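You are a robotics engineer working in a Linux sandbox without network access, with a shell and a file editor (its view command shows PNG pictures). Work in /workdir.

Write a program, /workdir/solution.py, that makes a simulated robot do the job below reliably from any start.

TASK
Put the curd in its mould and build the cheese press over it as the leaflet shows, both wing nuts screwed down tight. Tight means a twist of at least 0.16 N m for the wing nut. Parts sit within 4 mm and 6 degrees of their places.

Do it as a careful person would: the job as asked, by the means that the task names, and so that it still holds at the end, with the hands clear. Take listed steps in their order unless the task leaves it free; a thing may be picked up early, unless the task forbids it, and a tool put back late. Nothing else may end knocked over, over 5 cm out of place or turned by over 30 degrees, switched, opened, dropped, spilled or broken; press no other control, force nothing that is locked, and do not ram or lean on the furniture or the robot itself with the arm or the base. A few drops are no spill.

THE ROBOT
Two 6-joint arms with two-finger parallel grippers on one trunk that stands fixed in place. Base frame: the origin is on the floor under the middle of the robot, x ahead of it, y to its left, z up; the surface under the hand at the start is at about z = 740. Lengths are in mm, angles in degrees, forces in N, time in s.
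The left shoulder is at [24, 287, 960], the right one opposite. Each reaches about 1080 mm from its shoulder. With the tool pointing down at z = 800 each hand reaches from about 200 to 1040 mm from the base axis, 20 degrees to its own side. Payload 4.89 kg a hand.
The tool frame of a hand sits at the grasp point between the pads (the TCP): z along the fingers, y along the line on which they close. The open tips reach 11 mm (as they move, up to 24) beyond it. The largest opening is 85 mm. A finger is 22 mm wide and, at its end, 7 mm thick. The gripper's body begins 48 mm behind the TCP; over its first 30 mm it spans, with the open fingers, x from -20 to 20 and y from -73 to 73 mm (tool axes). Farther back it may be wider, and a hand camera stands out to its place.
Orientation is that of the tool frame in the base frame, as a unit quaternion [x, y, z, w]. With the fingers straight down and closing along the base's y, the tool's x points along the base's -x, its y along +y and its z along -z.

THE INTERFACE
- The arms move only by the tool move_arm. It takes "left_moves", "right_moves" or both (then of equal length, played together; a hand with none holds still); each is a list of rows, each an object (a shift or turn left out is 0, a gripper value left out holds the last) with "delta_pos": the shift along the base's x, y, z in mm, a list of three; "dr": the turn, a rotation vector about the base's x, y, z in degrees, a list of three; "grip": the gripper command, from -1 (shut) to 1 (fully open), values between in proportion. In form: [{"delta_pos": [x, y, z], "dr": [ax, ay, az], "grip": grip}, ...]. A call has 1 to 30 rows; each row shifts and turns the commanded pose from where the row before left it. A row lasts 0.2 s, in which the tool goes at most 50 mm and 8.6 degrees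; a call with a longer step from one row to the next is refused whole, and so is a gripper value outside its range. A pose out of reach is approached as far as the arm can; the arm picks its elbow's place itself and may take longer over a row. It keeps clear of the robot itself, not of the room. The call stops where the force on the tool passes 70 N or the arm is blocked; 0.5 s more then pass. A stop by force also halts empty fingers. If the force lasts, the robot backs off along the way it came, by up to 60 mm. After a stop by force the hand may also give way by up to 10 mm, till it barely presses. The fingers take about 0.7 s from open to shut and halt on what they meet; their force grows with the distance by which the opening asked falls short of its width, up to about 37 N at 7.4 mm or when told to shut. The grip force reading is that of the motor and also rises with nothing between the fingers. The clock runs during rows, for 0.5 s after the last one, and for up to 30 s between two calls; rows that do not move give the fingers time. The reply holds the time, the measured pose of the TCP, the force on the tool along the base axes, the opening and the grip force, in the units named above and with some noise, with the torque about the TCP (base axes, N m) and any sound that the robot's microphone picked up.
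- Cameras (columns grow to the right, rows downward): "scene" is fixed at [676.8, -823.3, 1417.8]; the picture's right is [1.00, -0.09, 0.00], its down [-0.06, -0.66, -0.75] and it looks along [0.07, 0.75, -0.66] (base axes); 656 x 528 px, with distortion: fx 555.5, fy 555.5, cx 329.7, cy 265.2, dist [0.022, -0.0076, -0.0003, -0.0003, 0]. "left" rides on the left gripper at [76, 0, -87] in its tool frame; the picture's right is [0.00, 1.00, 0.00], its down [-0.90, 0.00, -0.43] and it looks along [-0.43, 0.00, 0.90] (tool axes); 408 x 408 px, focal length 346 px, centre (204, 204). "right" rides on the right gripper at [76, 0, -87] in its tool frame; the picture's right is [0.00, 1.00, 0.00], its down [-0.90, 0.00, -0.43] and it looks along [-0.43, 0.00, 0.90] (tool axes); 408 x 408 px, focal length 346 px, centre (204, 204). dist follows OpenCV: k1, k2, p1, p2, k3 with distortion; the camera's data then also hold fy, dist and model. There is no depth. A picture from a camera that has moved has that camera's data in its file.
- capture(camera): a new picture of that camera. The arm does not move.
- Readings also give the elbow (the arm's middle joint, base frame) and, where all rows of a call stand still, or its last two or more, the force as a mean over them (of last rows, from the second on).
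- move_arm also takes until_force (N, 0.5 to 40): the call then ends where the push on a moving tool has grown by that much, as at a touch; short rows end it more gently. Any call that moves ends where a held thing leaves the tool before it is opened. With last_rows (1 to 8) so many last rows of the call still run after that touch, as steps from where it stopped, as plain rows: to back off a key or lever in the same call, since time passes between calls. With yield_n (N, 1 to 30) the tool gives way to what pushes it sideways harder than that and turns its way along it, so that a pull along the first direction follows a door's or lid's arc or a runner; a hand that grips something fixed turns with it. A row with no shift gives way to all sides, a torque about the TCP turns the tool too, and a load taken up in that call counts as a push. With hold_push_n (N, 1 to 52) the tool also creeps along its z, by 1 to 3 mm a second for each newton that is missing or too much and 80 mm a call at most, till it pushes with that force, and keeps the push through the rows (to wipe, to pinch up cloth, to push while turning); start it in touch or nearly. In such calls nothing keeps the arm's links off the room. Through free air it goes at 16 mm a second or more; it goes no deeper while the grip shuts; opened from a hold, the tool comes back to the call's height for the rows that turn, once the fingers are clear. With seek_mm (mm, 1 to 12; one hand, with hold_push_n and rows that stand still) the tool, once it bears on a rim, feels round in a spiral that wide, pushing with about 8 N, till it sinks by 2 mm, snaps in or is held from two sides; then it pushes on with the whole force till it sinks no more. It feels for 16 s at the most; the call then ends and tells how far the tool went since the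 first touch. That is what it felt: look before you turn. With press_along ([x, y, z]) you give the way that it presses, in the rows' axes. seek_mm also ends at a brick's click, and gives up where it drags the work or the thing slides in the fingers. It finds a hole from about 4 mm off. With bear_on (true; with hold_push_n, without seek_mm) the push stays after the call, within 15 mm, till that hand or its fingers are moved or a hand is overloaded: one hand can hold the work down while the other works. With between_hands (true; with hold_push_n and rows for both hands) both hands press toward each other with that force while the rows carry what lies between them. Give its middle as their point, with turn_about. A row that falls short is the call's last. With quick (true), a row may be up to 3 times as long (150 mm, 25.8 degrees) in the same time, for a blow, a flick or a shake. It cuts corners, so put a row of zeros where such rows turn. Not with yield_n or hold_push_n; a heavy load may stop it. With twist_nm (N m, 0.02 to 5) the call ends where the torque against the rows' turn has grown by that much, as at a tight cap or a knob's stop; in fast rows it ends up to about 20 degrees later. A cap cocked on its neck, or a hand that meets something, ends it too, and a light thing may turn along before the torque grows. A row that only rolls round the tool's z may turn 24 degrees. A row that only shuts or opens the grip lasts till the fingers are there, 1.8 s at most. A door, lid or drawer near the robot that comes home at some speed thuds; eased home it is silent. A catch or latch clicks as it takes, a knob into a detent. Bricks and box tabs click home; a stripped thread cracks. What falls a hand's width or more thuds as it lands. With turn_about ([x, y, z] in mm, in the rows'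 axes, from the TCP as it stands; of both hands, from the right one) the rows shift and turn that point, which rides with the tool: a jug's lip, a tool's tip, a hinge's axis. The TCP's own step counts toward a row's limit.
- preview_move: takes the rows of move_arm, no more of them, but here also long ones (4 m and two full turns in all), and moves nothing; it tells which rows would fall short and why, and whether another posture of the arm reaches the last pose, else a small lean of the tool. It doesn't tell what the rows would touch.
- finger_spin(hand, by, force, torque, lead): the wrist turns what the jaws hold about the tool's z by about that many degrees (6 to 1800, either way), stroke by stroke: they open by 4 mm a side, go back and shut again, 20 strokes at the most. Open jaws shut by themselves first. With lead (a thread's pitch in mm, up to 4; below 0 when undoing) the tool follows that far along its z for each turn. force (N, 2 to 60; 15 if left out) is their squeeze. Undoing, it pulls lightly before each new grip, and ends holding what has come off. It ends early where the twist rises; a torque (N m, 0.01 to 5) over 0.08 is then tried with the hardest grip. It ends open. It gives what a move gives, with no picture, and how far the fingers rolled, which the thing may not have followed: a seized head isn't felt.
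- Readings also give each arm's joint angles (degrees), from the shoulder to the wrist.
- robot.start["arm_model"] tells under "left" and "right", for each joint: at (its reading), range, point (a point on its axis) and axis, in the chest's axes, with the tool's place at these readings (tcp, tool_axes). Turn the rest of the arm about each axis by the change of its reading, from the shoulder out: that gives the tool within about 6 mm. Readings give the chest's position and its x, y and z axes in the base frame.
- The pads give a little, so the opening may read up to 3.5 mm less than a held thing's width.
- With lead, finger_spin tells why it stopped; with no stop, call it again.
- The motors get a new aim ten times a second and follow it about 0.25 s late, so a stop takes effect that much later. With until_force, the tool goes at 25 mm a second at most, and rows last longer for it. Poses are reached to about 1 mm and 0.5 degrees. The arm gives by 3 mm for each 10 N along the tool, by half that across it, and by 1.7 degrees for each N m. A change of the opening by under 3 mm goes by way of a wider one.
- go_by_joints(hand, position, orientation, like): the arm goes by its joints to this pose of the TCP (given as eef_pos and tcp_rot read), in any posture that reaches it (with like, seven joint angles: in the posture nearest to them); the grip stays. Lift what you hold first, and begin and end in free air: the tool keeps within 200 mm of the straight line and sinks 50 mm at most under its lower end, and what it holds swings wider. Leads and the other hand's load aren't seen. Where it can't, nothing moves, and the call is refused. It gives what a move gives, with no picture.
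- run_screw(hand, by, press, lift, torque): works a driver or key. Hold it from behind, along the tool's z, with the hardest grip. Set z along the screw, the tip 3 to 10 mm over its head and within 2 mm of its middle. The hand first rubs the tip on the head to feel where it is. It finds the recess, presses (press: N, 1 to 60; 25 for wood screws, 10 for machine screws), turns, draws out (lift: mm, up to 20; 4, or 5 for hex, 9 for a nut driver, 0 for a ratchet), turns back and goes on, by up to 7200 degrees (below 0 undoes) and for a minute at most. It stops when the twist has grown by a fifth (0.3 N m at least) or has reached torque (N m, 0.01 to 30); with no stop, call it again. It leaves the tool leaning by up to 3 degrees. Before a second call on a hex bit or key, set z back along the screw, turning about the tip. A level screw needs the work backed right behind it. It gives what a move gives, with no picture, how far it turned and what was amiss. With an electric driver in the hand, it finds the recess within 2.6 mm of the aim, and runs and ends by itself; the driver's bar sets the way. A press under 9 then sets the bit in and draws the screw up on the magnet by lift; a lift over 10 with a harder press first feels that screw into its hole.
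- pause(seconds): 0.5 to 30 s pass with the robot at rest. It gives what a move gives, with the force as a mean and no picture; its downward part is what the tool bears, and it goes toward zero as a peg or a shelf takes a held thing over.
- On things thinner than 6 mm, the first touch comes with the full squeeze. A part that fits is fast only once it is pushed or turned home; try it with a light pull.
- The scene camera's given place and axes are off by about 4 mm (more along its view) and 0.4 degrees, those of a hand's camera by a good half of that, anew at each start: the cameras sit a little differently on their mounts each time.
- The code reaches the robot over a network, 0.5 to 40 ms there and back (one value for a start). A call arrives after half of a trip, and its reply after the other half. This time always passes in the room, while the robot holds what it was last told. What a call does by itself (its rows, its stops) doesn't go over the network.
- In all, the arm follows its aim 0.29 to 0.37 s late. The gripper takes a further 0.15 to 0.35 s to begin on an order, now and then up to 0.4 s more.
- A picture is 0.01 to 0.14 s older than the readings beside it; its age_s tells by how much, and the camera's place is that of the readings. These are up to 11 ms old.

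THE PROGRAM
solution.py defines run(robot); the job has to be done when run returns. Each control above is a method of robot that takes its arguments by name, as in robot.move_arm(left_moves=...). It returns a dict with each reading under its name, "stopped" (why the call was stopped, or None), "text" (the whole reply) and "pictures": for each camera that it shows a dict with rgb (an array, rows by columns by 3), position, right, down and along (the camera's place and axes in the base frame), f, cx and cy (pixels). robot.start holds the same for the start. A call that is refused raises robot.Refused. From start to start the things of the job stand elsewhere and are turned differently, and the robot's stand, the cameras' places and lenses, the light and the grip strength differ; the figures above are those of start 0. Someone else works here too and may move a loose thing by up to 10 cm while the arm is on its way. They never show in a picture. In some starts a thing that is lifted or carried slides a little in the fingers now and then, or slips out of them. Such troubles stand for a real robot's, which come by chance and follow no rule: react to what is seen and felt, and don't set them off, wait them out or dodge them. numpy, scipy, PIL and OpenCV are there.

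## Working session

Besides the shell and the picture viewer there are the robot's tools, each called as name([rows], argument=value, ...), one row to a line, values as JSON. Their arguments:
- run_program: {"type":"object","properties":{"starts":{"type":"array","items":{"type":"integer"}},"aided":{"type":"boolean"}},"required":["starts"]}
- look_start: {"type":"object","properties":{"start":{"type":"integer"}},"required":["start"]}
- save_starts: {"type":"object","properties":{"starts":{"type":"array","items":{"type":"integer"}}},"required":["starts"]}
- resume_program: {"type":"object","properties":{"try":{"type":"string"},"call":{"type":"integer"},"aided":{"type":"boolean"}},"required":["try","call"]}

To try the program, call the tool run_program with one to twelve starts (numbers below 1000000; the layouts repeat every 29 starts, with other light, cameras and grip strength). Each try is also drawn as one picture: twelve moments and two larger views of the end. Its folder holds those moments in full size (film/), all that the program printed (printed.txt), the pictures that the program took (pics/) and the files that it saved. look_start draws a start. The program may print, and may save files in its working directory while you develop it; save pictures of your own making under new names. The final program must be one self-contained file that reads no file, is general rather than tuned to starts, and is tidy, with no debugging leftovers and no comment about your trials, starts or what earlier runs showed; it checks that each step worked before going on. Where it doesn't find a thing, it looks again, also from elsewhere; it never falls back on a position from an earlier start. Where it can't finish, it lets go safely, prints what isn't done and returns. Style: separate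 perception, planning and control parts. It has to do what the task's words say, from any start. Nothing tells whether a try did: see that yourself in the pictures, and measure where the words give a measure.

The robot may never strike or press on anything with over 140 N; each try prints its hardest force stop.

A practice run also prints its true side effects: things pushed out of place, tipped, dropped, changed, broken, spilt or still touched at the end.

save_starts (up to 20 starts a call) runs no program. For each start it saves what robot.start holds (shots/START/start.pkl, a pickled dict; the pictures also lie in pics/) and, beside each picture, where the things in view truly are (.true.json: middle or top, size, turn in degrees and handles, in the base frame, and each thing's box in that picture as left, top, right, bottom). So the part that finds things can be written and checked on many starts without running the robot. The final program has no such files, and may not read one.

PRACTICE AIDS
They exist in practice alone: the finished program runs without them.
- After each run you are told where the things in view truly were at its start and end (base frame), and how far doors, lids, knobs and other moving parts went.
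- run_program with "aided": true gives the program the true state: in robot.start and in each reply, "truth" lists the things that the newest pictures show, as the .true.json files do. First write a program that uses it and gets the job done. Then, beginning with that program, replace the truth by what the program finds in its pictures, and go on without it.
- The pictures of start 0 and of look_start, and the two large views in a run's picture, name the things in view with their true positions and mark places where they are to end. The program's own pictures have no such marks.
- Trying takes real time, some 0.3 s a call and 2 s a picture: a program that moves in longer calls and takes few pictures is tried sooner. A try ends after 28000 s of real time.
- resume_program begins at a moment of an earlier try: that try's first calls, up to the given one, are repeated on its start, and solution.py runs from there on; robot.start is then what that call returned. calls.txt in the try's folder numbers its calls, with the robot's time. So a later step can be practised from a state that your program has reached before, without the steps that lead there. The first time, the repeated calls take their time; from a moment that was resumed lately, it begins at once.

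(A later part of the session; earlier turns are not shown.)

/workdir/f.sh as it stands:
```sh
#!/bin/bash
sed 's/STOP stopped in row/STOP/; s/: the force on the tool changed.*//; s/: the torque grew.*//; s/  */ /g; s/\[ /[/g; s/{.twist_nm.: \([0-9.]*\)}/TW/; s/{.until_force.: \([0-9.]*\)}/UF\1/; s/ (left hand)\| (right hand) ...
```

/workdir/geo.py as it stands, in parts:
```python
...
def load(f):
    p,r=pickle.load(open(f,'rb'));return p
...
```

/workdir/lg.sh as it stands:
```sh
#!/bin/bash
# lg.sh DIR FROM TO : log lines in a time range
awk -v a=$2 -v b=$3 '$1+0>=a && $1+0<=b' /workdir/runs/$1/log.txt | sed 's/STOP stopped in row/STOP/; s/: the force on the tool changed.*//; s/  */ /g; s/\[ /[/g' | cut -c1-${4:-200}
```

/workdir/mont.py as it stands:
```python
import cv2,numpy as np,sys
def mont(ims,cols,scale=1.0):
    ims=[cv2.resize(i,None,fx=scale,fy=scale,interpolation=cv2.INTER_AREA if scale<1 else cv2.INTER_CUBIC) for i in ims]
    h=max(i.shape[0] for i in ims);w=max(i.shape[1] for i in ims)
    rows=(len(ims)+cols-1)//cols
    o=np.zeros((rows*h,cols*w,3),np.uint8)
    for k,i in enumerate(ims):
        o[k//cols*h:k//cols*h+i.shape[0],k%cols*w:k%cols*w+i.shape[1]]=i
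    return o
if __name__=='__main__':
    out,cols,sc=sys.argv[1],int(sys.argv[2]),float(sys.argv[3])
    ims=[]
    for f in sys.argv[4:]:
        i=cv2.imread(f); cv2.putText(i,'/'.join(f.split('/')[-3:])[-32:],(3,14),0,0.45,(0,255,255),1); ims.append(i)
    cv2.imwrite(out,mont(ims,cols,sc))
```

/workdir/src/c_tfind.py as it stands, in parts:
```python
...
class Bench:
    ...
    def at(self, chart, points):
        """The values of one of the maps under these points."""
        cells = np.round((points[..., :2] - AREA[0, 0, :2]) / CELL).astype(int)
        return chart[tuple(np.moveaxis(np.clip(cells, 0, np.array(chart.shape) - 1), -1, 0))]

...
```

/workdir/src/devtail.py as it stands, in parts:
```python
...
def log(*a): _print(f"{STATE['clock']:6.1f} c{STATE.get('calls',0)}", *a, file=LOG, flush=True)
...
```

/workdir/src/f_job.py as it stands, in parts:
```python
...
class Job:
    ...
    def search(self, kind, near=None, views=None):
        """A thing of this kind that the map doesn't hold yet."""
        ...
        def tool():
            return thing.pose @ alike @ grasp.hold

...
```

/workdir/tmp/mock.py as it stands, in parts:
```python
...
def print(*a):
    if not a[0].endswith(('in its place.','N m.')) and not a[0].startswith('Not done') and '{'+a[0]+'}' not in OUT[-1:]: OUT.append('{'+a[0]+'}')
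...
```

```bash
cd /workdir && ./lg.sh 019_start12 248 430 | ./f.sh 190
```

```text
 249.0 c125 l n1 d[0. 0. 0.] -> [593. 458.2 798.5] F[-1.3 1.2 0.1] M[-0.03, 0.02, -0.03] w68.5 g28.9 
 250.5 c126 l n4 d[0. 0. 15.] UF12.0 -> [592.7 458.1 813.4] F[-0.9 1. -0.9] M[0.03, -0.02, -0.01] w68.5 g28.4 
 250.5 c126 > put_on mould
 257.5 c127 l n30 d[64.7 -415.6 64.9] a24.2 -> [657.8 41. 879.1] F[-0.1 -1.3 -0.3] M[0.01, -0.02, 0.0] w68.5 g28.2 
 258.5 c129 look v033 [657.8 41.1 879.4] F[0. 0.6 -1. ] M[-0.01, 0.02, -0.02]
 258.5 c129 refit_held mould q0.74 [658.2 41.1 857.9] z820.9 tilt0.3 yaw-11.4 | err[1.2 0.1 -0.1] foot821.0 tilt0 yaw140.0
 258.5 c129 refit base q0.89 [655.9 42.9 850. ] z740.0 tilt0.0 yaw48.7 | err[-0.1 -0.1 -0. ] foot740.0 tilt0 yaw-131.0
 260.5 c130 l n6 d[-2.3 1.9 -21.9] a0.3 UF3.0 -> [655.8 44.8 856.3] F[-0.4 0.1 -0.4] M[0.04, 0.01, -0.01] w68.5 g28.6 
 261.3 c131 l n1 d[-0.2 -1.3 0.8] a0.2 -> [656. 42.2 857.1] F[0.5 -0.2 -0.7] M[0.04, 0.02, -0.02] w68.5 g28.7 
 262.2 c132 l n1 d[-0.3 0.5 0.3] a0.2 -> [654.9 42.8 857.3] F[-0.7 0.8 -0.5] M[-0.03, 0.0, -0.05] w68.5 g28.3 
 263.0 c133 l n1 d[0.4 0.1 0.1] a0.2 -> [655. 42.8 857.4] F[-0.8 0.5 -1.3] M[-0.03, -0.03, -0.01] w68.5 g28.2 
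 263.0 c133 > lower mould 
 264.6 c134 l n5 d[0. 0. -16.9] UF3.0 -> [656.2 42.9 840.5] F[-0.4 0.9 -0.7] M[-0.03, 0.0, 0.02] w68.5 g28.3 
 265.5 c135 l n1 d[-0.5 0. 0. ] a0.3 -> [655.9 43.2 840.1] F[0.3 0.9 -1.1] M[0.0, -0.02, 0.02] w68.5 g28.8 
 266.4 c136 l n1 d[-0.3 -0.2 0.3] a0.3 -> [655.5 42.3 841.4] F[-0.1 -0.6 -0.7] M[-0.04, 0.0, 0.01] w68.5 g28.6 
 267.2 c137 l n1 d[0. 0.5 -0.6] a0.3 -> [654.8 43.1 839.8] F[-0.4 0.4 -1.4] M[-0.01, -0.01, 0.01] w68.5 g28.0 
 268.0 c138 l n1 d[0.5 -0.1 0.5] a0.4 -> [655.7 42.7 841.3] F[-0.2 0.1 -0.5] M[0.01, -0.01, 0.0] w68.5 g28.2 
 268.9 c139 l n1 d[-0.1 0.2 -0.6] a0.2 -> [656. 42.8 840.3] F[0.5 0.6 -1.1] M[-0.01, 0.02, 0.0] w68.5 g28.9 
 269.7 c140 l n1 d[-0.3 0.1 0.1] a0.3 -> [655.1 43.6 840.4] F[-0.5 -0.2 -1.5] M[0.03, 0.02, 0.03] w68.5 g28.8 
 270.6 c141 l n1 d[0.3 -0.5 0.1] a0.2 -> [655.3 43.4 840.3] F[-0.7 0. -1. ] M[0.0, -0.04, -0.04] w68.5 g29.0 
 271.8 c142 l n2 d[0. 0. -6.3] UF3.0 -> [655.1 43. 836.6] F[-0.6 -0.2 0.2] M[0.0, 0.07, -0.01] w68.5 g28.3 STOP 2
 274.6 c144 l n1 d[0. 0. 0.] -> [655.2 43.1 836.6] F[0. 0.2 -0.2] M[-0.01, 0.03, 0.01] w79.7 g0.0 
 276.0 c145 l n4 d[-0.4 -0.1 45. ] -> [654.7 43.3 880. ] F[0. -0.7 -0.5] M[0.0, -0.01, 0.0] w79.7 g0.0 
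 276.0 c145 > check_seated mould mould
 277.0 c147 look v034 [654.7 43.3 880.1] F[0.1 -0.2 1.2] M[-0.02, 0.02, 0.0]
 277.0 c147 refit base q0.79 [655.9 43.2 850. ] z740.0 tilt0.0 yaw48.6 | err[-0.1 0.2 -0. ] foot740.0 tilt0 yaw-131.0
 277.0 c147 refit mould q0.71 [655.3 43.2 815. ] z778.0 tilt0.0 yaw-11.4 | err[0.3 0.2 0. ] foot778.0 tilt0 yaw140.0
 277.0 c147 ## The mould is in its place.
 277.0 c147 > fill curd
 277.0 c147 > lay_out curd
 277.0 c147 > pinch curd w57/76 lean20
 286.5 c148 l n30 d[-204.7 436.7 189.9] a11.4 -> [449.4 479.8 1070.8] F[0.6 -0.3 0.4] M[0.02, -0.03, -0.02] w79.7 g0.1 
 287.3 c149 l n1 d[0. 0. 0.] -> [449.5 479.7 1070.7] F[0.4 0.1 -0.7] M[-0.02, -0.01, 0.01] w79.7 g0.1 
 294.4 c150 r n30 d[407. 449.8 -206.4] a24.5 -> [851.5 -27.4 864. ] F[0. -0.2 0.1] M[0.0, -0.02, -0.02] w76.4 g0.1 
 296.1 c151 r n5 d[58.1 64.3 -30. ] a3.8 -> [910.1 35.8 835.3] F[-0.6 -0.5 0.7] M[-0.01, 0.04, 0.01] w76.4 g0.0 
 297.1 c153 look v035 [910.3 35.8 835.1] F[0.3 0.4 -0.2] M[-0.01, -0.02, 0.01]
 297.1 c153 refit curd q0.90 [927.7 42.8 767. ] z740.0 tilt0.0 yaw4.8 | err[0.7 -0.2 -0. ] foot740.0 tilt0 yaw45.0
 300.0 c154 r n11 d[13.7 5.7 -41.3] a0.3 UF5 -> [922.7 41.9 792.7] F[-0.5 0.1 -0.4] M[0.0, 0.02, 0.02] w76.1 g0.1 
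 301.0 c156 look v036 [922.7 41.9 792.6] F[0.4 -0.3 0.9] M[0.0, 0.04, 0.03]
 301.0 c156 refit curd q0.90 [927.7 43.1 767. ] z740.0 tilt0.0 yaw4.8 | err[0.7 0.1 -0. ] foot740.0 tilt0 yaw45.0
 301.9 c157 r n1 d[1.4 0.1 -0.5] a0.1 -> [924.7 41.2 791.8] F[-0.1 0.3 0.2] M[-0.01, 0.0, 0.01] w76.5 g0.0 
 302.8 c158 r n1 d[-0. 0.6 0.1] a0.2 -> [924.8 42.3 791.8] F[0.7 0.4 0.5] M[-0.02, 0.0, -0.01] w76.5 g0.1 
 304.7 c159 r n1 d[0. 0. 0.] -> [924.8 42.5 792.6] F[0.8 -0.3 2.1] M[-0.05, -0.01, 0.02] w56.7 g29.0 
 306.1 c160 r n4 d[0. 0. 15.] UF12.0 -> [925.2 43.1 807. ] F[-0.1 0. -1.1] M[0.0, -0.01, -0.01] w56.7 g28.9 
 306.1 c160 > set_down 
 308.8 c161 r n10 d[-110.1 -104.1 14.8] a0.2 -> [814.8 -62.5 822.4] F[-0.6 -0.2 -0.7] M[-0.02, 0.01, -0.01] w56.7 g28.7 
 309.8 c163 look v037 [814.9 -62.4 822.3] F[0.8 -0.1 -2.2] M[0.0, -0.01, 0.02]
 309.8 c163 refit_held curd q0.92 [818.1 -61.2 796.4] z769.4 tilt0.2 yaw19.8 | err[1.1 -0.2 -0.6] foot769.0 tilt0 yaw45.0
 310.7 c164 r n1 d[-0.1 0.9 -3.1] a0.1 -> [815.8 -61.6 818.7] F[-0.7 -0.6 -1.2] M[-0.02, 0.01, 0.0] w56.7 g27.5 
 313.1 c165 r n8 d[0. 0. -30.] UF3.0 -> [814.7 -61.7 792.9] F[0.1 -0.2 1.1] M[-0.02, -0.03, 0.01] w56.7 g28.5 STOP 8
 315.8 c167 r n1 d[0. 0. 0.] -> [814.6 -61.7 792.9] F[1.4 0.4 0.4] M[0.0, 0.0, -0.02] w75.9 g0.0 
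 317.3 c168 r n4 d[-14.4 -5.4 42.3] -> [799.9 -67.3 835.4] F[0. 0.1 0.2] M[0.0, 0.03, 0.0] w75.9 g0.0 
 317.3 c168 > inspect curd
 322.4 c169 r n20 d[21. 4.3 12.9] a121.3 -> [821.7 -62.2 847.9] F[-0.4 -0.1 -0.3] M[0.02, -0.02, -0.05] w85.4 g0.1 
 323.4 c171 look v038 [821.7 -62.2 848. ] F[0.1 -0.4 -1.2] M[0.05, 0.02, 0.01]
 327.9 c172 r n19 d[-7.7 0.4 0.3] a119.6 -> [813.4 -61.2 848.8] F[0.2 -0.1 0.7] M[0.03, 0.03, -0.01] w85.4 g0.0 
 328.9 c174 look v039 [813.3 -61.2 848.8] F[0.3 0.9 0. ] M[0.02, 0.02, 0.0]
 333.6 c175 r n20 d[5.2 4.8 -0.5] a120.6 -> [818.2 -56.6 848.5] F[-1.2 0.3 -0.6] M[0.02, -0.01, 0.02] w85.6 g0.0 
 334.6 c177 look v040 [818.2 -56.6 848.2] F[0.3 -0.3 -0.4] M[-0.01, 0.01, -0.01]
 334.6 c177 recognise 1.8s curd q0.80 [816.5 -60.8 767. ] z740.0 tilt0.0 yaw19.2 | err[-0.5 0.2 -0. ] foot740.0 tilt0 yaw45.0
 334.6 c177 > fill curd
 334.6 c177 > pinch curd w57/76 lean0
 341.9 c178 r n19 d[-1.7 -4.2 -10.7] a119.4 -> [816.7 -60.8 838.4] F[0.4 -0.8 -0.2] M[-0.01, -0.02, 0.0] w75.9 g0.1 
 342.9 c180 look v041 [816.6 -60.8 838.5] F[-0.3 -0.1 -0.3] M[-0.02, 0.03, 0.0]
 342.9 c180 refit curd q0.84 [816.8 -60.7 767. ] z740.0 tilt0.0 yaw19.2 | err[-0.2 0.3 -0. ] foot740.0 tilt0 yaw45.0
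 346.0 c181 r n12 d[0.2 0.1 -44. ] a0.2 UF5 -> [816.4 -61.9 793.4] F[-0.1 0.1 0.3] M[0.04, -0.01, 0.0] w75.9 g0.1 
 347.0 c183 look v042 [816.5 -61.9 793.6] F[0.7 0.8 -0.4] M[-0.03, 0.02, 0.02]
 347.0 c183 refit curd q0.91 [816.8 -60.6 767. ] z740.0 tilt0.0 yaw19.2 | err[-0.2 0.4 -0. ] foot740.0 tilt0 yaw45.0
 347.9 c184 r n1 d[0.2 0.9 -0.8] a0.1 -> [817.4 -61.2 792.3] F[0.7 0. 0.4] M[0.01, -0.01, -0.03] w75.9 g0.0 
 348.8 c185 r n1 d[-0.4 0.4 0.1] a0.1 -> [816.4 -60.4 792.7] F[0.4 0. 0.2] M[0.02, 0.02, -0.01] w75.9 g0.0 
 350.6 c186 r n1 d[0. 0. 0.] -> [816.4 -60.4 792.9] F[-0.8 0.3 -0.3] M[0.02, -0.02, 0.02] w56.9 g28.4 
 352.1 c187 r n4 d[0. 0. 15.] UF12.0 -> [817.1 -59.9 807.2] F[-0.4 -0.2 -1.5] M[0.0, 0.03, -0.02] w56.9 g28.2 
 352.1 c187 > put_on curd
 356.0 c188 r n15 d[-162.1 103. 121.5] a1.0 -> [655.3 42.8 930. ] F[-0.2 -0.1 -2.3] M[0.02, -0.01, 0.01] w56.5 g28.0 
 357.0 c190 look v043 [655.3 42.7 930. ] F[-0.1 -0.6 -1.2] M[0.01, -0.01, 0.0]
 357.0 c190 refit_held curd q0.92 [655.6 42.9 903.6] z876.6 tilt0.1 yaw18.6 | err[0.6 -0.1 -0.4] foot877.0 tilt0 yaw48.0
 357.0 c190 refit base q0.74 [655.6 42.6 850. ] z740.0 tilt0.0 yaw48.8 | err[-0.4 -0.4 -0. ] foot740.0 tilt0 yaw-131.0
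 357.0 c190 refit mould q0.64 [654.9 43. 815. ] z778.0 tilt0.0 yaw-11.2 | err[-0.1 -0. 0. ] foot778.0 tilt0 yaw140.0
 359.0 c191 r n6 d[-0.7 0.1 -21.6] a0.2 UF3.0 -> [654.4 43.3 908.4] F[-0.3 -0.1 -1.9] M[-0.02, -0.01, 0.0] w56.5 g28.0 
 359.0 c191 > lower curd 
 361.2 c192 r n8 d[0. 0. -30.9] UF3.0 -> [654.3 43.1 876.6] F[-0.4 0.3 -1.8] M[0.04, -0.01, -0.01] w56.5 g28.6 
 362.1 c193 r n1 d[0.2 -0.2 0.6] a0.1 -> [653.9 43.7 877. ] F[-0.4 0.4 -1.7] M[-0.02, 0.02, 0.0] w56.5 g28.0 
 362.9 c194 r n1 d[0.5 -0.6 0.3] a0.3 -> [654.3 43.2 877.5] F[-0.3 -0.2 -1.7] M[0.07, 0.01, 0.02] w56.5 g27.7 
 363.8 c195 r n1 d[0. 0. -3.5] UF3.0 -> [654.4 42.8 874.2] F[-0.7 0.3 -1.6] M[-0.03, 0.0, -0.01] w56.5 g28.2 
 365.0 c196 r n1 d[0. 0. 0.] -> [654.4 42.9 874.3] F[-0.2 0.1 0.1] M[0.02, -0.03, 0.01] w66.7 g0.1 
 366.5 c197 r n4 d[0. -0.1 45. ] -> [653.8 42.6 918. ] F[-0.3 0.8 -0.5] M[0.03, -0.01, -0.05] w66.7 g0.1 
 366.5 c197 > check_seated curd curd
 367.5 c199 look v044 [653.8 42.7 918.1] F[0.3 -0.6 0.9] M[-0.01, 0.01, 0.02]
 367.5 c199 refit base q0.78 [655.4 42.4 850. ] z740.0 tilt0.0 yaw48.9 | err[-0.6 -0.6 -0. ] foot740.0 tilt0 yaw-131.0
 367.5 c199 ## The curd is in its place.
 367.5 c199 > fill follower
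 367.5 c199 > pinch follower w14/33 lean0
 374.7 c200 r n30 d[-203.8 -522.7 151.9] a18.6 -> [449.6 -480.9 1071.7] F[0.9 0.5 -0.2] M[0.0, -0.01, 0.03] w66.7 g0.0 
 375.8 c201 r n2 d[0. 0. 0.] -> [449.9 -480.6 1071.6] F[0.5 -0.2 -0.8] M[-0.03, 0.02, 0.02] w66.7 g0.2 
 382.0 c202 l n24 d[359.8 -71.1 -246.5] a15.0 -> [807.2 408.8 824. ] F[0.8 0.1 0.5] M[-0.03, 0.05, -0.01] w32.7 g0.0 
 383.0 c204 look v045 [806.9 409. 824. ] F[0.6 -0.7 0.6] M[0.03, -0.04, 0.02]
 383.0 c204 refit follower q0.79 [809.6 408.5 756.5] z740.0 tilt0.0 yaw-14.7 | err[0.6 0.5 0.5] foot740.0 tilt0 yaw-13.0
 383.9 c205 l n1 d[1.9 -0.3 0.1] a0.3 -> [809. 408.2 823.5] F[1.7 -0.2 0.1] M[0.04, -0.01, 0.0] w32.7 g0.0 
 386.8 c206 l n11 d[0.6 0.3 -42.3] a0.5 UF5 -> [812. 409.1 783.2] F[-0.1 -0.2 0. ] M[-0.04, -0.01, -0.01] w32.7 g0.0 
 387.8 c208 look v046 [812. 409.1 783.2] F[-0.2 0.6 0. ] M[-0.02, -0.02, -0.01]
 387.8 c208 refit follower q0.75 [809.8 408.7 756.5] z740.0 tilt0.0 yaw-14.7 | err[0.8 0.7 0.5] foot740.0 tilt0 yaw-13.0
 388.7 c209 l n1 d[-1.5 -0.3 -2.8] a0.3 -> [810.3 408.9 780.1] F[0.2 0.5 -1. ] M[-0.02, 0.04, 0.01] w32.7 g0.0 
 389.9 c210 l n1 d[0. 0. 0.] -> [809.6 408.3 780.2] F[-0.7 0.2 0.6] M[0.04, 0.0, 0.02] w13.9 g28.5 
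 391.4 c211 l n4 d[0. 0. 15.] UF12.0 -> [810.7 408. 795.2] F[0.2 0.1 -0.2] M[0.02, 0.0, 0.02] w13.9 g29.1 
 391.4 c211 > put_on follower
 397.6 c212 l n27 d[-155.4 -365.4 120.9] a36.5 -> [652.8 44. 915.6] F[0.3 0.3 -0.3] M[-0.02, 0.0, 0.01] w13.9 g28.5 
 398.7 c214 look v047 [652.8 44. 915.7] F[-0.4 -0.4 0.2] M[0.0, -0.01, 0.01]
 398.7 c214 refit_held follower q0.82 [652.3 44.2 892.8] z876.3 tilt0.2 yaw-20.9 | err[0.3 0.2 0.8] foot875.0 tilt1 yaw-49.0
 398.7 c214 refit base q0.78 [655.9 43.1 850. ] z740.0 tilt0.0 yaw48.8 | err[-0.1 0.1 -0. ] foot740.0 tilt0 yaw-131.0
 398.7 c214 refit mould q0.37 [655.8 42.9 815. ] z778.0 tilt0.0 yaw-11.2 | err[-0.2 3.9 0. ] foot778.0 tilt0 yaw140.0
 400.7 c215 l n6 d[3. -0.7 -21.3] a0.4 UF3.0 -> [657.5 42.8 893.5] F[-0.3 -0.4 1.1] M[0.0, 0.01, 0.02] w13.9 g28.5 
 401.5 c216 l n1 d[-1.2 0.3 0.6] a0.2 -> [656.9 43.5 894.3] F[0.2 -0.8 -1.4] M[0.01, 0.02, 0.01] w13.9 g29.1 
 402.4 c217 l n1 d[-0.8 -0.2 0.1] a0.3 -> [655.1 43.4 895.3] F[-0.7 0.5 0.1] M[0.0, 0.0, -0.03] w13.9 g28.1 
 403.2 c218 l n1 d[0.5 -0.1 -0.6] a0.2 -> [655. 43.2 894.1] F[-0.3 -0.4 -0.8] M[0.0, -0.02, -0.02] w13.9 g28.8 
 404.1 c219 l n1 d[0.5 0. 0.2] a0.2 -> [656.6 43.4 894.2] F[-0.1 0.4 -0.8] M[0.04, 0.01, 0.01] w13.9 g28.7 
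 404.9 c220 l n1 d[-0.6 -0.1 0.1] a0.2 -> [655.7 42.5 894.2] F[1.1 -0.7 0.1] M[-0.05, -0.01, 0.0] w13.9 g28.9 
 405.8 c221 l n1 d[0. 0.5 0.1] a0.2 -> [655.9 42.6 895.3] F[0.5 -0.6 -0.6] M[0.0, 0.02, 0.01] w13.9 g28.6 
 406.6 c222 l n1 d[-0.1 0.5 -0.6] a0.3 -> [656.1 43.5 893.7] F[-0.1 -0.2 0. ] M[0.02, 0.01, -0.02] w13.9 g28.9 
 406.6 c222 > lower follower 
 407.7 c223 l n4 d[0. 0. -14.3] UF3.0 -> [655.9 43.5 891.7] F[-0.3 1.2 0.8] M[0.01, 0.0, 0.02] w13.9 g29.2 STOP 3
 410.2 c225 l n5 d[0. 0. -18.9] UF3.0 -> [656.1 43.6 891.7] F[0. 0.4 0.6] M[0.0, -0.03, -0.03] w13.9 g28.6 STOP 2
 412.7 c228 look v048 [655.6 43.3 891.7] F[0.1 -0.4 0.2] M[0.02, -0.01, -0.02]
 412.7 c228 refit_held follower q0.81 [655.2 43.4 869. ] z852.5 tilt0.3 yaw-21.1 | err[0.2 0.4 1. ] foot851.0 tilt1 yaw-50.0
 414.3 c229 l n4 d[0. 0. 14.5] UF12.0 -> [655.9 44.7 905.8] F[-0.2 0.6 -0.4] M[-0.03, -0.01, 0.01] w13.9 g28.6 
 414.3 c229 > put_on follower
 416.3 c230 l n6 d[-0.1 -1.4 9.4] a0.3 -> [656. 42.7 915.3] F[0.1 0.6 -0.5] M[0.0, 0.02, 0.03] w13.9 g28.5 
 417.3 c232 look v049 [656. 42.7 915.4] F[0.1 -0.1 0.1] M[0.01, 0.03, -0.03]
 417.3 c232 refit_held follower q0.82 [655.6 42.8 892.7] z876.2 tilt0.3 yaw-21.1 | err[-0.4 -0.2 0.7] foot875.0 tilt1 yaw-50.0
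 417.3 c232 refit base q0.73 [655.8 43.1 850. ] z740.0 tilt0.0 yaw48.6 | err[-0.2 0.1 -0. ] foot740.0 tilt0 yaw-131.0
 417.3 c232 refit mould q0.38 [656. 43.9 815. ] z778.0 tilt0.0 yaw-11.4 | err[-0. 4.9 -0. ] foot778.0 tilt0 yaw140.0
 419.4 c233 l n6 d[-0.4 0.6 -21.2] a0.4 UF3.0 -> [655.5 43.1 894.3] F[0. -0.2 0.6] M[0.0, -0.01, -0.04] w13.9 g28.6 
 419.4 c233 > lower follower 
 420.5 c234 l n4 d[0. 0. -15.1] UF3.0 -> [655.6 43.3 891.7] F[-0.3 0.1 0.2] M[0.04, -0.01, 0.01] w13.9 g29.0 STOP 3
 422.9 c236 l n5 d[0. 0. -18.7] UF3.0 -> [655. 42.7 891.2] F[0.2 -0.1 1.1] M[0.02, 0.0, -0.01] w13.9 g28.7 STOP 2
 425.4 c239 look v050 [655.1 42.7 891.2] F[-0.3 -0.7 1.5] M[-0.02, -0.01, -0.03]
 425.4 c239 refit_held follower q0.81 [654.6 42.9 868.8] z852.3 tilt0.1 yaw-21.6 | err[-0.4 -0.1 0.8] foot850.0 tilt2 yaw-50.0
 427.0 c240 l n4 d[0. 0. 14.7] UF12.0 -> [654.4 43.1 905.9] F[-0.3 -0.6 0. ] M[0.0, 0.01, 0.0] w13.4 g29.0 
 427.0 c240 > put_on follower
 429.1 c241 l n6 d[1.2 0.2 9. ] a0.2 -> [655.5 44.3 916.2] F[-0.4 0.3 -0.3] M[-0.03, 0.01, 0.0] w13.4 g28.2 
```

```bash
cd /workdir && export OMP_NUM_THREADS=1 OPENBLAS_NUM_THREADS=1 && tail -25 dev.py; cat > tmp/q1.py <<'E'
import pickle,glob,sys
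run=sys.argv[1];a,b=int(sys.argv[2]),int(sys.argv[3])
for n in range(a,b+1):
    d=pickle.load(open(f'/workdir/runs/{run}/v{n:03d}.pkl','rb'))
    print(n,[(t['name'].split()[-1],t['centre'],t['tilt']) for t in d['truth'] if t['name'] in('press base','whey pan','cheese mould','wrapped curd','follower disc')])
E
python3 tmp/q1.py 019_start12 33 52 | cut -c1-260
```

```text
LOOSE=np.array([5,5,5,10,10,10.])
KN={k.name:k for k in list(NM.values())+[PEG]}
def look(run,n):
    """dev look -> view, things, load, truth things"""
    b=f'/workdir/runs/{run}/v{n:03d}';d=pickle.load(open(b+'.pkl','rb'));c=Camera();c.mount,c.table_colour=d['mount'],d['colour']
    v=View(dict(rgb=cv2.imread(b+'.png')[:,:,::-1],f=d['f'],cx=d['centre'][0]+.5,cy=d['centre'][1]+.5),c,d['tool'],d['opening'])
    th=[Thing(KN[k],p) for k,p in d['things']];v.truth=d['truth'];v.opening=d['opening']
    return v,th,(th[d['load']] if d['load'] is not None else None)
def show(run,ns,out='/workdir/tmp/o.png',cols=3,s=1.5,model=True):
    ims=[]
    for n in ns:
        v,th,ld=look(run,n);im=draw(v,[t for t in th if v.shows(t.middle,t.kind.solid.radius)] if model else [],th,2,mask=False);cv2.putText(im,str(n),(5,30),0,1,(255,255,255),2);ims.append(im)
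    cv2.imwrite(out,mont(ims,cols,s/2))
import re
def looks_after(run,pat):
    """numbers of the first look after each log line matching pat"""
    out=[];arm=False
    for l in open(f'/workdir/runs/{run}/log.txt'):
        if re.search(pat,l): arm=True
        m=re.search(r'look v(\d+)',l)
        if m and arm: out.append(int(m.group(1)));arm=False
    return out
def true_thing(v,kind,near):
    u=[u for u in v.truth if NM.get(u['name']) is kind]
    return min(u,key=lambda u:np.linalg.norm(np.array(u['centre'])-near)) if u else None
33 [('base', [656.0, 43.0, 850.0], 0), ('pan', [657.0, 42.0, 785.0], 0), ('mould', [657.0, 41.0, 858.0], 0), ('curd', [927.0, 43.0, 767.0], 0), ('disc', [809.0, 408.0, 756.0], 0)]
34 [('base', [656.0, 43.0, 850.0], 0), ('pan', [657.0, 42.0, 785.0], 0), ('mould', [655.0, 43.0, 815.0], 0), ('curd', [927.0, 43.0, 767.0], 0), ('disc', [809.0, 408.0, 756.0], 0)]
35 [('base', [656.0, 43.0, 850.0], 0), ('pan', [657.0, 42.0, 785.0], 0), ('mould', [655.0, 43.0, 815.0], 0), ('curd', [927.0, 43.0, 767.0], 0), ('disc', [809.0, 408.0, 756.0], 0)]
36 [('base', [656.0, 43.0, 850.0], 0), ('pan', [657.0, 42.0, 785.0], 0), ('mould', [655.0, 43.0, 815.0], 0), ('curd', [927.0, 43.0, 767.0], 0), ('disc', [809.0, 408.0, 756.0], 0)]
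37 [('base', [656.0, 43.0, 850.0], 0), ('pan', [657.0, 42.0, 785.0], 0), ('mould', [655.0, 43.0, 815.0], 0), ('curd', [817.0, -61.0, 797.0], 0), ('disc', [809.0, 408.0, 756.0], 0)]
38 [('base', [656.0, 43.0, 850.0], 0), ('pan', [657.0, 42.0, 785.0], 0), ('mould', [655.0, 43.0, 815.0], 0), ('curd', [817.0, -61.0, 767.0], 0), ('disc', [809.0, 408.0, 756.0], 0)]
39 [('base', [656.0, 43.0, 850.0], 0), ('pan', [657.0, 42.0, 785.0], 0), ('mould', [655.0, 43.0, 815.0], 0), ('curd', [817.0, -61.0, 767.0], 0), ('disc', [809.0, 408.0, 756.0], 0)]
40 [('base', [656.0, 43.0, 850.0], 0), ('pan', [657.0, 42.0, 785.0], 0), ('mould', [655.0, 43.0, 815.0], 0), ('curd', [817.0, -61.0, 767.0], 0), ('disc', [809.0, 408.0, 756.0], 0)]
41 [('base', [656.0, 43.0, 850.0], 0), ('pan', [657.0, 42.0, 785.0], 0), ('mould', [655.0, 43.0, 815.0], 0), ('curd', [817.0, -61.0, 767.0], 0), ('disc', [809.0, 408.0, 756.0], 0)]
42 [('base', [656.0, 43.0, 850.0], 0), ('pan', [657.0, 42.0, 785.0], 0), ('mould', [655.0, 43.0, 815.0], 0), ('curd', [817.0, -61.0, 767.0], 0), ('disc', [809.0, 408.0, 756.0], 0)]
43 [('base', [656.0, 43.0, 850.0], 0), ('pan', [657.0, 42.0, 785.0], 0), ('mould', [655.0, 43.0, 815.0], 0), ('curd', [655.0, 43.0, 904.0], 0), ('disc', [809.0, 408.0, 756.0], 0)]
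44 [('base', [656.0, 43.0, 850.0], 0), ('pan', [657.0, 42.0, 785.0], 0), ('mould', [656.0, 39.0, 815.0], 0), ('curd', [656.0, 37.0, 809.0], 0), ('disc', [809.0, 408.0, 756.0], 0)]
45 [('base', [656.0, 43.0, 850.0], 0), ('pan', [657.0, 42.0, 785.0], 0), ('mould', [656.0, 39.0, 815.0], 0), ('curd', [656.0, 37.0, 809.0], 0), ('disc', [809.0, 408.0, 756.0], 0)]
46 [('base', [656.0, 43.0, 850.0], 0), ('pan', [657.0, 42.0, 785.0], 0), ('mould', [656.0, 39.0, 815.0], 0), ('curd', [656.0, 37.0, 809.0], 0), ('disc', [809.0, 408.0, 756.0], 0)]
47 [('base', [656.0, 43.0, 850.0], 0), ('pan', [657.0, 42.0, 785.0], 0), ('mould', [656.0, 39.0, 815.0], 0), ('curd', [656.0, 37.0, 809.0], 0), ('disc', [652.0, 44.0, 892.0], 1)]
48 [('base', [656.0, 43.0, 850.0], 0), ('pan', [657.0, 42.0, 785.0], 0), ('mould', [656.0, 39.0, 815.0], 0), ('curd', [656.0, 37.0, 809.0], 0), ('disc', [655.0, 43.0, 868.0], 1)]
49 [('base', [656.0, 43.0, 850.0], 0), ('pan', [657.0, 42.0, 785.0], 0), ('mould', [656.0, 39.0, 815.0], 0), ('curd', [656.0, 37.0, 809.0], 0), ('disc', [656.0, 43.0, 892.0], 1)]
50 [('base', [656.0, 43.0, 850.0], 0), ('pan', [657.0, 42.0, 785.0], 0), ('mould', [656.0, 39.0, 815.0], 0), ('curd', [656.0, 37.0, 809.0], 0), ('disc', [655.0, 43.0, 868.0], 2)]
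51 [('base', [656.0, 43.0, 850.0], 0), ('pan', [657.0, 42.0, 785.0], 0), ('mould', [656.0, 39.0, 815.0], 0), ('curd', [656.0, 37.0, 809.0], 0), ('disc', [655.0, 44.0, 892.0], 1)]
52 [('base', [656.0, 43.0, 850.0], 0), ('pan', [657.0, 42.0, 785.0], 0), ('mould', [657.0, 39.0, 815.0], 0), ('curd', [657.0, 37.0, 809.0], 0), ('disc', [656.0, 43.0, 868.0], 2)]
```

```bash
cd /workdir && export OMP_NUM_THREADS=1 OPENBLAS_NUM_THREADS=1 && cat > tmp/q2.py <<'E'
import pickle,glob,sys,re,os
import numpy as np
np.set_printoptions(precision=1,suppress=True,linewidth=200)
S={'pan':'whey pan','mould':'cheese mould','curd':'wrapped curd','follower':'follower disc','pusher':'blue pusher'}
rows=[]
for d in sorted(sum([glob.glob(f'/workdir/runs/{r}_start*') for r in sys.argv[1:]],[])):
    if not os.path.exists(d+'/log.txt'): continue
    last=None;at={}
    for l in open(d+'/log.txt'):
        m=re.search(r'look v(\d+)',l)
        if m: last=int(m.group(1))
        m=re.search(r'## The (\w+) is in its place',l)
        if m and m.group(1) not in at: at[m.group(1)]=last
    at['end']=last
    def tr(n,name):
        for k in range(n,n+4):
            if not os.path.exists(f'{d}/v{k:03d}.pkl'): break
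            t=pickle.load(open(f'{d}/v{k:03d}.pkl','rb'))['truth'];b=[u for u in t if u['name']=='press base'];u=[u for u in t if u['name']==name]
            if b and u: return (np.array(u[0]['centre'])-b[0]['centre'])[:2]
        return np.array([np.nan]*2)
    if 'pusher' not in at: continue
    r=[tr(at['pan'],S['pan']),tr(at['mould'],S['mould']),tr(at['curd'],S['mould']),tr(at['curd'],S['curd']),tr(at['follower'],S['mould']),tr(at['follower'],S['follower']),tr(at['pusher'],S['pusher']),tr(at['end'],S['mould']),tr(at['end'],S['pusher'])]
    rows.append(r);print(os.path.basename(d).ljust(12),' | '.join('%3.0f %3.0f'%tuple(x) for x in r))
print('              pan     | mould   | m.after | curd    | m.foll  | foll    | push    | m.end   | p.end')
rows=np.array(rows);print('mean',np.nanmean(rows,0).ravel());print('std ',np.nanstd(rows,0).ravel())
E
python3 tmp/q2.py 017 018 019
```

```text
017_start20   -2  -1 |  -1  -1 |  -1  -1 |  -1   0 |  -1  -1 |   0   0 |   0  -1 |  -1   1 |  -1   0
017_start22   -1   0 |   0  -1 |   0  -1 |   0  -1 |   0  -1 |   0  -1 |   2  -1 |   1  -3 |   2  -4
017_start24   -1   0 |  -1   1 |  -1   1 |  -2   0 |  -1   1 |  -1   0 |  -1   0 |  -1   1 |   0   0
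017_start4     1   1 |  -1   0 |   0   3 |   1   3 |  -1   1 |   0   0 |  -1  -1 |  -1   1 |  -1   0
017_start53   -1   1 |  -1   1 |  -1   1 |   0   2 |  -1   1 |  -1   1 |  -2   1 |  -1   1 |  -2   2
017_start54    0   1 |  -2   1 |  -2   1 |  -3   1 |  -2   1 |  -3   2 |  -2   1 |  -5   2 |  -4   2
018_start0     1   0 |  -1   0 |  -1   0 |  -1   0 |  -1   0 |  -1  -1 |   1  -2 |  -1   0 |   1  -1
018_start1     1   0 |  -1   0 |  -1   0 |   0   2 |  -1   0 |   0   1 |  -2   2 |  -2   0 |  -3   1
018_start10    1   1 |   0   0 |   0   0 |   0   1 |   0   0 |   0   1 |   0   0 |   1  -1 |   1  -1
018_start11    0   0 |  -1   0 |  -1   0 |  -2   1 |  -1   0 |  -1   0 |  -1   0 |   0   1 |   0   1
018_start13    1   0 |  -1   1 |  -1   1 |   0   1 |  -1   1 |   0   1 |  -3   1 |  -1   1 |  -3   1
018_start16   -1   1 |   0   1 |   0   1 |   0   1 |   0   1 |   0   0 |   0   0 |   0   1 |   0   0
018_start18    0   0 |  -1   0 |  -1   0 |  -1   1 |  -1   0 |  -1   0 |  -1   1 |   0   0 |   0   1
018_start19    0   1 |   1  -1 |   1  -1 |   1   0 |   1  -1 |   1  -1 |   1  -2 |   1   0 |   1  -1
018_start21   -1   1 |  -1  -1 |  -1  -1 |  -1  -1 |   0  -1 |   0  -2 |   0  -2 |   0  -1 |  -1  -1
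018_start23    0   0 |  -1   1 |  -1   1 |  -1   1 |  -1   1 |  -1   0 |   0   1 |   0   1 |   0   2
018_start6     1   0 |   0   0 |   0  -1 |   0  -3 |   0  -1 |   0  -2 |  -1  -2 |  -1  -1 |  -2  -1
018_start7     0   0 |  -1   0 |  -1  -3 |  -3  -5 |  -2   1 |  -2   1 |  -2   1 |  -1   2 |  -2   2
019_start14    0   1 |   1   0 |   1   0 |   1  -1 |   1   0 |   1   0 |   1  -1 |   0  -1 |   0  -2
019_start15    0   1 |  -1   2 |  -1   2 |  -2   2 |  -1   2 |  -1   1 |  -3   1 |  -1   1 |  -3   0
019_start17    1  -1 |  -1   1 |   0  -3 |   0  -5 |   0  -1 |   0   0 |   0   1 |   0  -1 |   0   1
019_start2    -1   1 |  -1   0 |  -1   0 |  -1   0 |  -1   0 |  -1   0 |  -1   0 |  -1   0 |  -2   1
019_start20    0  -1 |  -1   0 |  -1   0 |  -1   0 |  -1   0 |  -1   0 |  -1   0 |  -1   0 |  -2   0
019_start22    0   0 |   0   0 |   0   0 |   0   0 |   0   0 |   0  -1 |  -1   0 |  -1   0 |  -1   0
019_start25    1   1 |  -1  -1 |  -1  -1 |  -1  -1 |  -1  -1 |  -2  -1 |  -2  -1 |  -1  -1 |  -1  -1
019_start3     0  -1 |  -1   0 |   0  -1 |   0  -2 |   0  -1 |  -1  -1 |  -1  -2 |   0  -1 |  -1  -1
019_start5     0   0 |  -1   1 |  -1   1 |  -2   1 |  -1   1 |   0   2 |   0   3 |  -2   1 |  -2   2
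019_start8     1  -1 |  -1   1 |  -1   1 |  -1   1 |  -1   0 |   0   0 |  -1   1 |  -1   0 |  -1   1
019_start9    -1   0 |  -2   2 |  -2   2 |  -2   1 |  -2   2 |  -2   2 |  -1   2 |  -1   2 |  -1   3
              pan     | mould   | m.after | curd    | m.foll  | foll    | push    | m.end   | p.end
mean [ 0.   0.2 -0.8  0.3 -0.7  0.1 -0.8  0.  -0.7  0.2 -0.6  0.1 -0.8  0.  -0.7  0.2 -1.   0.2]
std  [0.8 0.7 0.7 0.8 0.7 1.3 1.1 1.8 0.7 0.9 0.9 1.  1.2 1.3 1.1 1.1 1.4 1.5]
```

```bash
cd /workdir && export OMP_NUM_THREADS=1 OPENBLAS_NUM_THREADS=1 && cat > tmp/q3.py <<'E'
import pickle,glob,sys,re,os,collections
import numpy as np
np.set_printoptions(precision=2,suppress=True,linewidth=200)
D=collections.defaultdict(list)
for d in sorted(sum([glob.glob(f'/workdir/runs/{r}_start*') for r in sys.argv[1:]],[])):
    if not os.path.exists(d+'/log.txt'): continue
    ctx=None;tool=None
    for l in open(d+'/log.txt'):
        m=re.search(r'> (put_on|pinch|check_seated|lower|set_down|reach_nut|inspect) +([a-z ]*)',l)
        if m: ctx=(m.group(1),m.group(2).split()[0] if m.group(2).strip() else '');k=0
        m=re.search(r'look v(\d+)',l)
        if m:
            p=pickle.load(open(f'{d}/v{int(m.group(1)):03d}.pkl','rb'));tool=p['tool'];k=k+1 if ctx else 0
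        m=re.search(r'(refit_held|refit) [\d.]+s ([a-z ]+) q([\d.]+) .*err\[([^\]]*)\]',l)
        if m and ctx and ctx[0] in('put_on','pinch','check_seated'):
            e=np.array(m.group(4).split(),float);q=float(m.group(3))
            if np.abs(e).max()>8: continue
            x=tool[:3,0]*[1,1,0];x/=np.linalg.norm(x);y=np.cross([0,0,-1],x)
            D[(ctx[1],ctx[0]+(str(k) if ctx[0]=='pinch' else ''),m.group(1),m.group(2))].append([e@x,e@y,e[2],q])
for k in sorted(D):
    a=np.array(D[k])
    if len(a)>5: print(' '.join(k).ljust(48),str(len(a)).rjust(3),'mean',a.mean(0),'sd',a.std(0),'max',np.abs(a[:,:2]).max(0))
E
python3 tmp/q3.py 018 019
```

```text
bar check_seated refit bar                        46 mean [ 0.39 -0.05  0.    0.86] sd [0.65 0.37 0.   0.08] max [2.06 0.76]
bar check_seated refit base                       46 mean [ 0.24 -0.02  0.    0.81] sd [0.53 0.4  0.   0.08] max [1.21 0.87]
bar pinch1 refit bar                              60 mean [ 0.13 -0.03 -0.    0.87] sd [0.49 0.31 0.36 0.04] max [1.4  0.59]
bar pinch2 refit bar                              60 mean [ 0.57 -0.   -0.01  0.84] sd [0.46 0.31 0.42 0.08] max [1.69 0.66]
bar put_on refit base                             53 mean [-0.06  0.01  0.    0.86] sd [0.48 0.51 0.   0.09] max [1.46 1.08]
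bar put_on refit_held bar                         53 mean [ 0.63 -0.01  0.01  0.78] sd [0.4  0.33 1.14 0.06] max [1.53 0.8 ]
base pinch1 refit base                            16 mean [ 0.08 -0.07  0.    0.88] sd [0.53 0.43 0.   0.04] max [0.98 0.81]
base pinch2 refit base                            16 mean [ 0.12 -0.14  0.    0.86] sd [0.41 0.41 0.   0.04] max [0.79 0.77]
curd check_seated refit base                      24 mean [ 0.55 -0.13  0.    0.83] sd [0.27 0.33 0.   0.08] max [0.96 0.72]
curd pinch1 refit curd                            27 mean [-0.26 -0.09 -0.08  0.82] sd [0.47 0.34 0.29 0.07] max [0.95 0.67]
curd pinch2 refit curd                            27 mean [-0.2  -0.07 -0.08  0.83] sd [0.63 0.33 0.29 0.13] max [1.26 0.68]
curd put_on refit base                            24 mean [ 0.57 -0.07  0.    0.81] sd [0.32 0.38 0.   0.07] max [1.04 1.05]
curd put_on refit mould                           24 mean [-0.21 -0.1   0.    0.69] sd [0.34 0.31 0.   0.04] max [0.8  0.54]
curd put_on refit_held curd                       24 mean [-0.38  0.03 -0.42  0.89] sd [0.49 0.25 0.79 0.03] max [1.26 0.51]
follower check_seated refit base                  23 mean [ 0.5  -0.12  0.    0.79] sd [0.32 0.32 0.   0.11] max [0.98 0.73]
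follower check_seated refit follower              23 mean [ 0.42 -0.05  0.5   0.58] sd [0.61 0.32 0.   0.05] max [1.34 0.69]
follower pinch1 refit follower                    32 mean [-0.13  0.02  0.24  0.78] sd [0.42 0.34 0.49 0.05] max [0.75 0.88]
follower pinch2 refit follower                    31 mean [-0.11  0.03  0.23  0.7 ] sd [0.42 0.32 0.5  0.06] max [0.95 0.73]
follower put_on refit base                        49 mean [ 0.34 -0.11  0.    0.8 ] sd [0.34 0.26 0.   0.08] max [0.99 0.64]
follower put_on refit mould                       49 mean [0.99 1.27 0.   0.54] sd [1.7  1.46 0.   0.15] max [3.76 4.57]
follower put_on refit_held follower               49 mean [-0.11  0.01  0.21  0.79] sd [0.46 0.31 0.81 0.08] max [1.22 0.59]
mould check_seated refit base                     24 mean [ 0.51 -0.09  0.    0.8 ] sd [0.3  0.3  0.   0.11] max [1.08 0.64]
mould check_seated refit mould                    24 mean [-0.26 -0.07  0.    0.69] sd [0.47 0.3  0.   0.07] max [0.99 0.63]
mould pinch1 refit mould                          24 mean [-0.13 -0.11  0.    0.71] sd [0.27 0.34 0.   0.09] max [0.6 0.7]
mould pinch2 refit mould                          24 mean [-0.1  -0.09  0.    0.73] sd [0.3  0.33 0.   0.06] max [0.55 0.79]
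mould put_on refit base                           24 mean [ 0.49 -0.13  0.    0.82] sd [0.31 0.28 0.   0.09] max [1.06 0.8 ]
mould put_on refit_held mould                     24 mean [-0.3   0.06 -0.24  0.76] sd [0.52 0.32 0.79 0.02] max [1.34 0.64]
pan check_seated refit base                       25 mean [-0.05 -0.65  0.    0.46] sd [0.79 0.81 0.   0.14] max [1.81 2.04]
pan check_seated refit pan                        25 mean [-0.11  0.23 -0.84  0.77] sd [0.42 0.51 0.2  0.09] max [0.95 1.68]
pan pinch1 refit pan                              30 mean [-0.03  0.35 -0.8   0.77] sd [0.44 0.35 0.11 0.09] max [1.12 1.01]
pan pinch2 refit pan                              30 mean [-0.09  0.24 -0.8   0.76] sd [0.39 0.32 0.12 0.1 ] max [0.82 0.91]
pan put_on refit base                             26 mean [ 0.03 -0.69  0.    0.49] sd [0.61 0.76 0.   0.16] max [1.13 2.08]
pan put_on refit_held pan                         26 mean [ 0.02 -0.45 -0.87  0.81] sd [0.49 0.53 0.92 0.03] max [1.11 2.25]
pusher check_seated refit base                    23 mean [ 0.61 -0.17  0.    0.81] sd [0.31 0.34 0.   0.1 ] max [1.06 0.95]
pusher check_seated refit pusher                  23 mean [ 0.14 -0.06  0.    0.88] sd [0.72 0.33 0.   0.05] max [1.49 0.64]
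pusher pinch1 refit pusher                        24 mean [-0.08 -0.1  -0.05  0.87] sd [0.6  0.24 0.26 0.06] max [1.04 0.58]
pusher pinch2 refit pusher                        24 mean [ 0.08 -0.01 -0.05  0.84] sd [0.87 0.26 0.26 0.12] max [2.   0.47]
pusher put_on refit base                          23 mean [ 0.56 -0.12  0.    0.82] sd [0.33 0.31 0.   0.09] max [1.18 0.7 ]
pusher put_on refit_held pusher                   23 mean [-0.17  0.02 -0.36  0.89] sd [0.67 0.3  0.7  0.01] max [1.1  0.55]
spring check_seated refit base                    46 mean [ 0.44 -0.03  0.    0.72] sd [0.64 0.56 0.   0.1 ] max [1.98 1.  ]
spring check_seated refit spring                  46 mean [ 0.08 -0.06  0.11  0.71] sd [0.56 0.34 0.73 0.04] max [1.41 0.74]
spring pinch1 refit spring                        61 mean [-0.09 -0.08 -0.06  0.77] sd [0.86 0.26 0.59 0.07] max [4.44 0.9 ]
spring pinch2 refit spring                        60 mean [ 0.15 -0.09 -0.07  0.75] sd [1.01 0.25 0.58 0.08] max [5.02 0.69]
spring put_on refit base                          49 mean [ 0.4  -0.08  0.    0.75] sd [0.6  0.61 0.   0.09] max [1.75 1.12]
spring put_on refit_held spring                   49 mean [ 0.35 -0.02 -0.31  0.73] sd [0.53 0.32 0.95 0.06] max [1.79 0.63]
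washer check_seated refit base                    46 mean [ 0.33 -0.14  0.    0.77] sd [0.64 0.56 0.   0.08] max [1.6  1.52]
washer check_seated refit washer                  46 mean [-0.07 -0.    0.5   0.66] sd [0.36 0.34 0.   0.14] max [1.05 0.7 ]
washer pinch1 refit washer                        55 mean [-0.09 -0.    0.59  0.8 ] sd [0.49 0.35 0.26 0.04] max [1.16 0.79]
washer pinch2 refit washer                        55 mean [-0.04  0.01  0.59  0.82] sd [0.66 0.32 0.26 0.06] max [1.94 0.65]
washer put_on refit base                          47 mean [ 0.42 -0.08  0.    0.77] sd [0.63 0.54 0.   0.08] max [1.58 1.01]
washer put_on refit_held washer                   47 mean [-0.03  0.01  0.11  0.78] sd [0.48 0.29 0.57 0.09] max [1.53 0.63]
wing pinch1 refit wing nut                        84 mean [ 0.03  0.06 -0.26  0.8 ] sd [0.45 0.29 0.78 0.04] max [1.42 0.74]
wing pinch2 refit wing nut                        84 mean [ 0.14  0.02 -0.31  0.81] sd [0.57 0.3  0.79 0.03] max [2.08 0.76]
wing put_on refit base                           119 mean [0.29 0.   0.   0.78] sd [0.57 0.58 0.   0.09] max [2.17 1.37]
wing put_on refit_held wing nut                   51 mean [ 0.29 -0.02 -0.16  0.77] sd [0.62 0.29 1.   0.13] max [2.62 0.75]
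```

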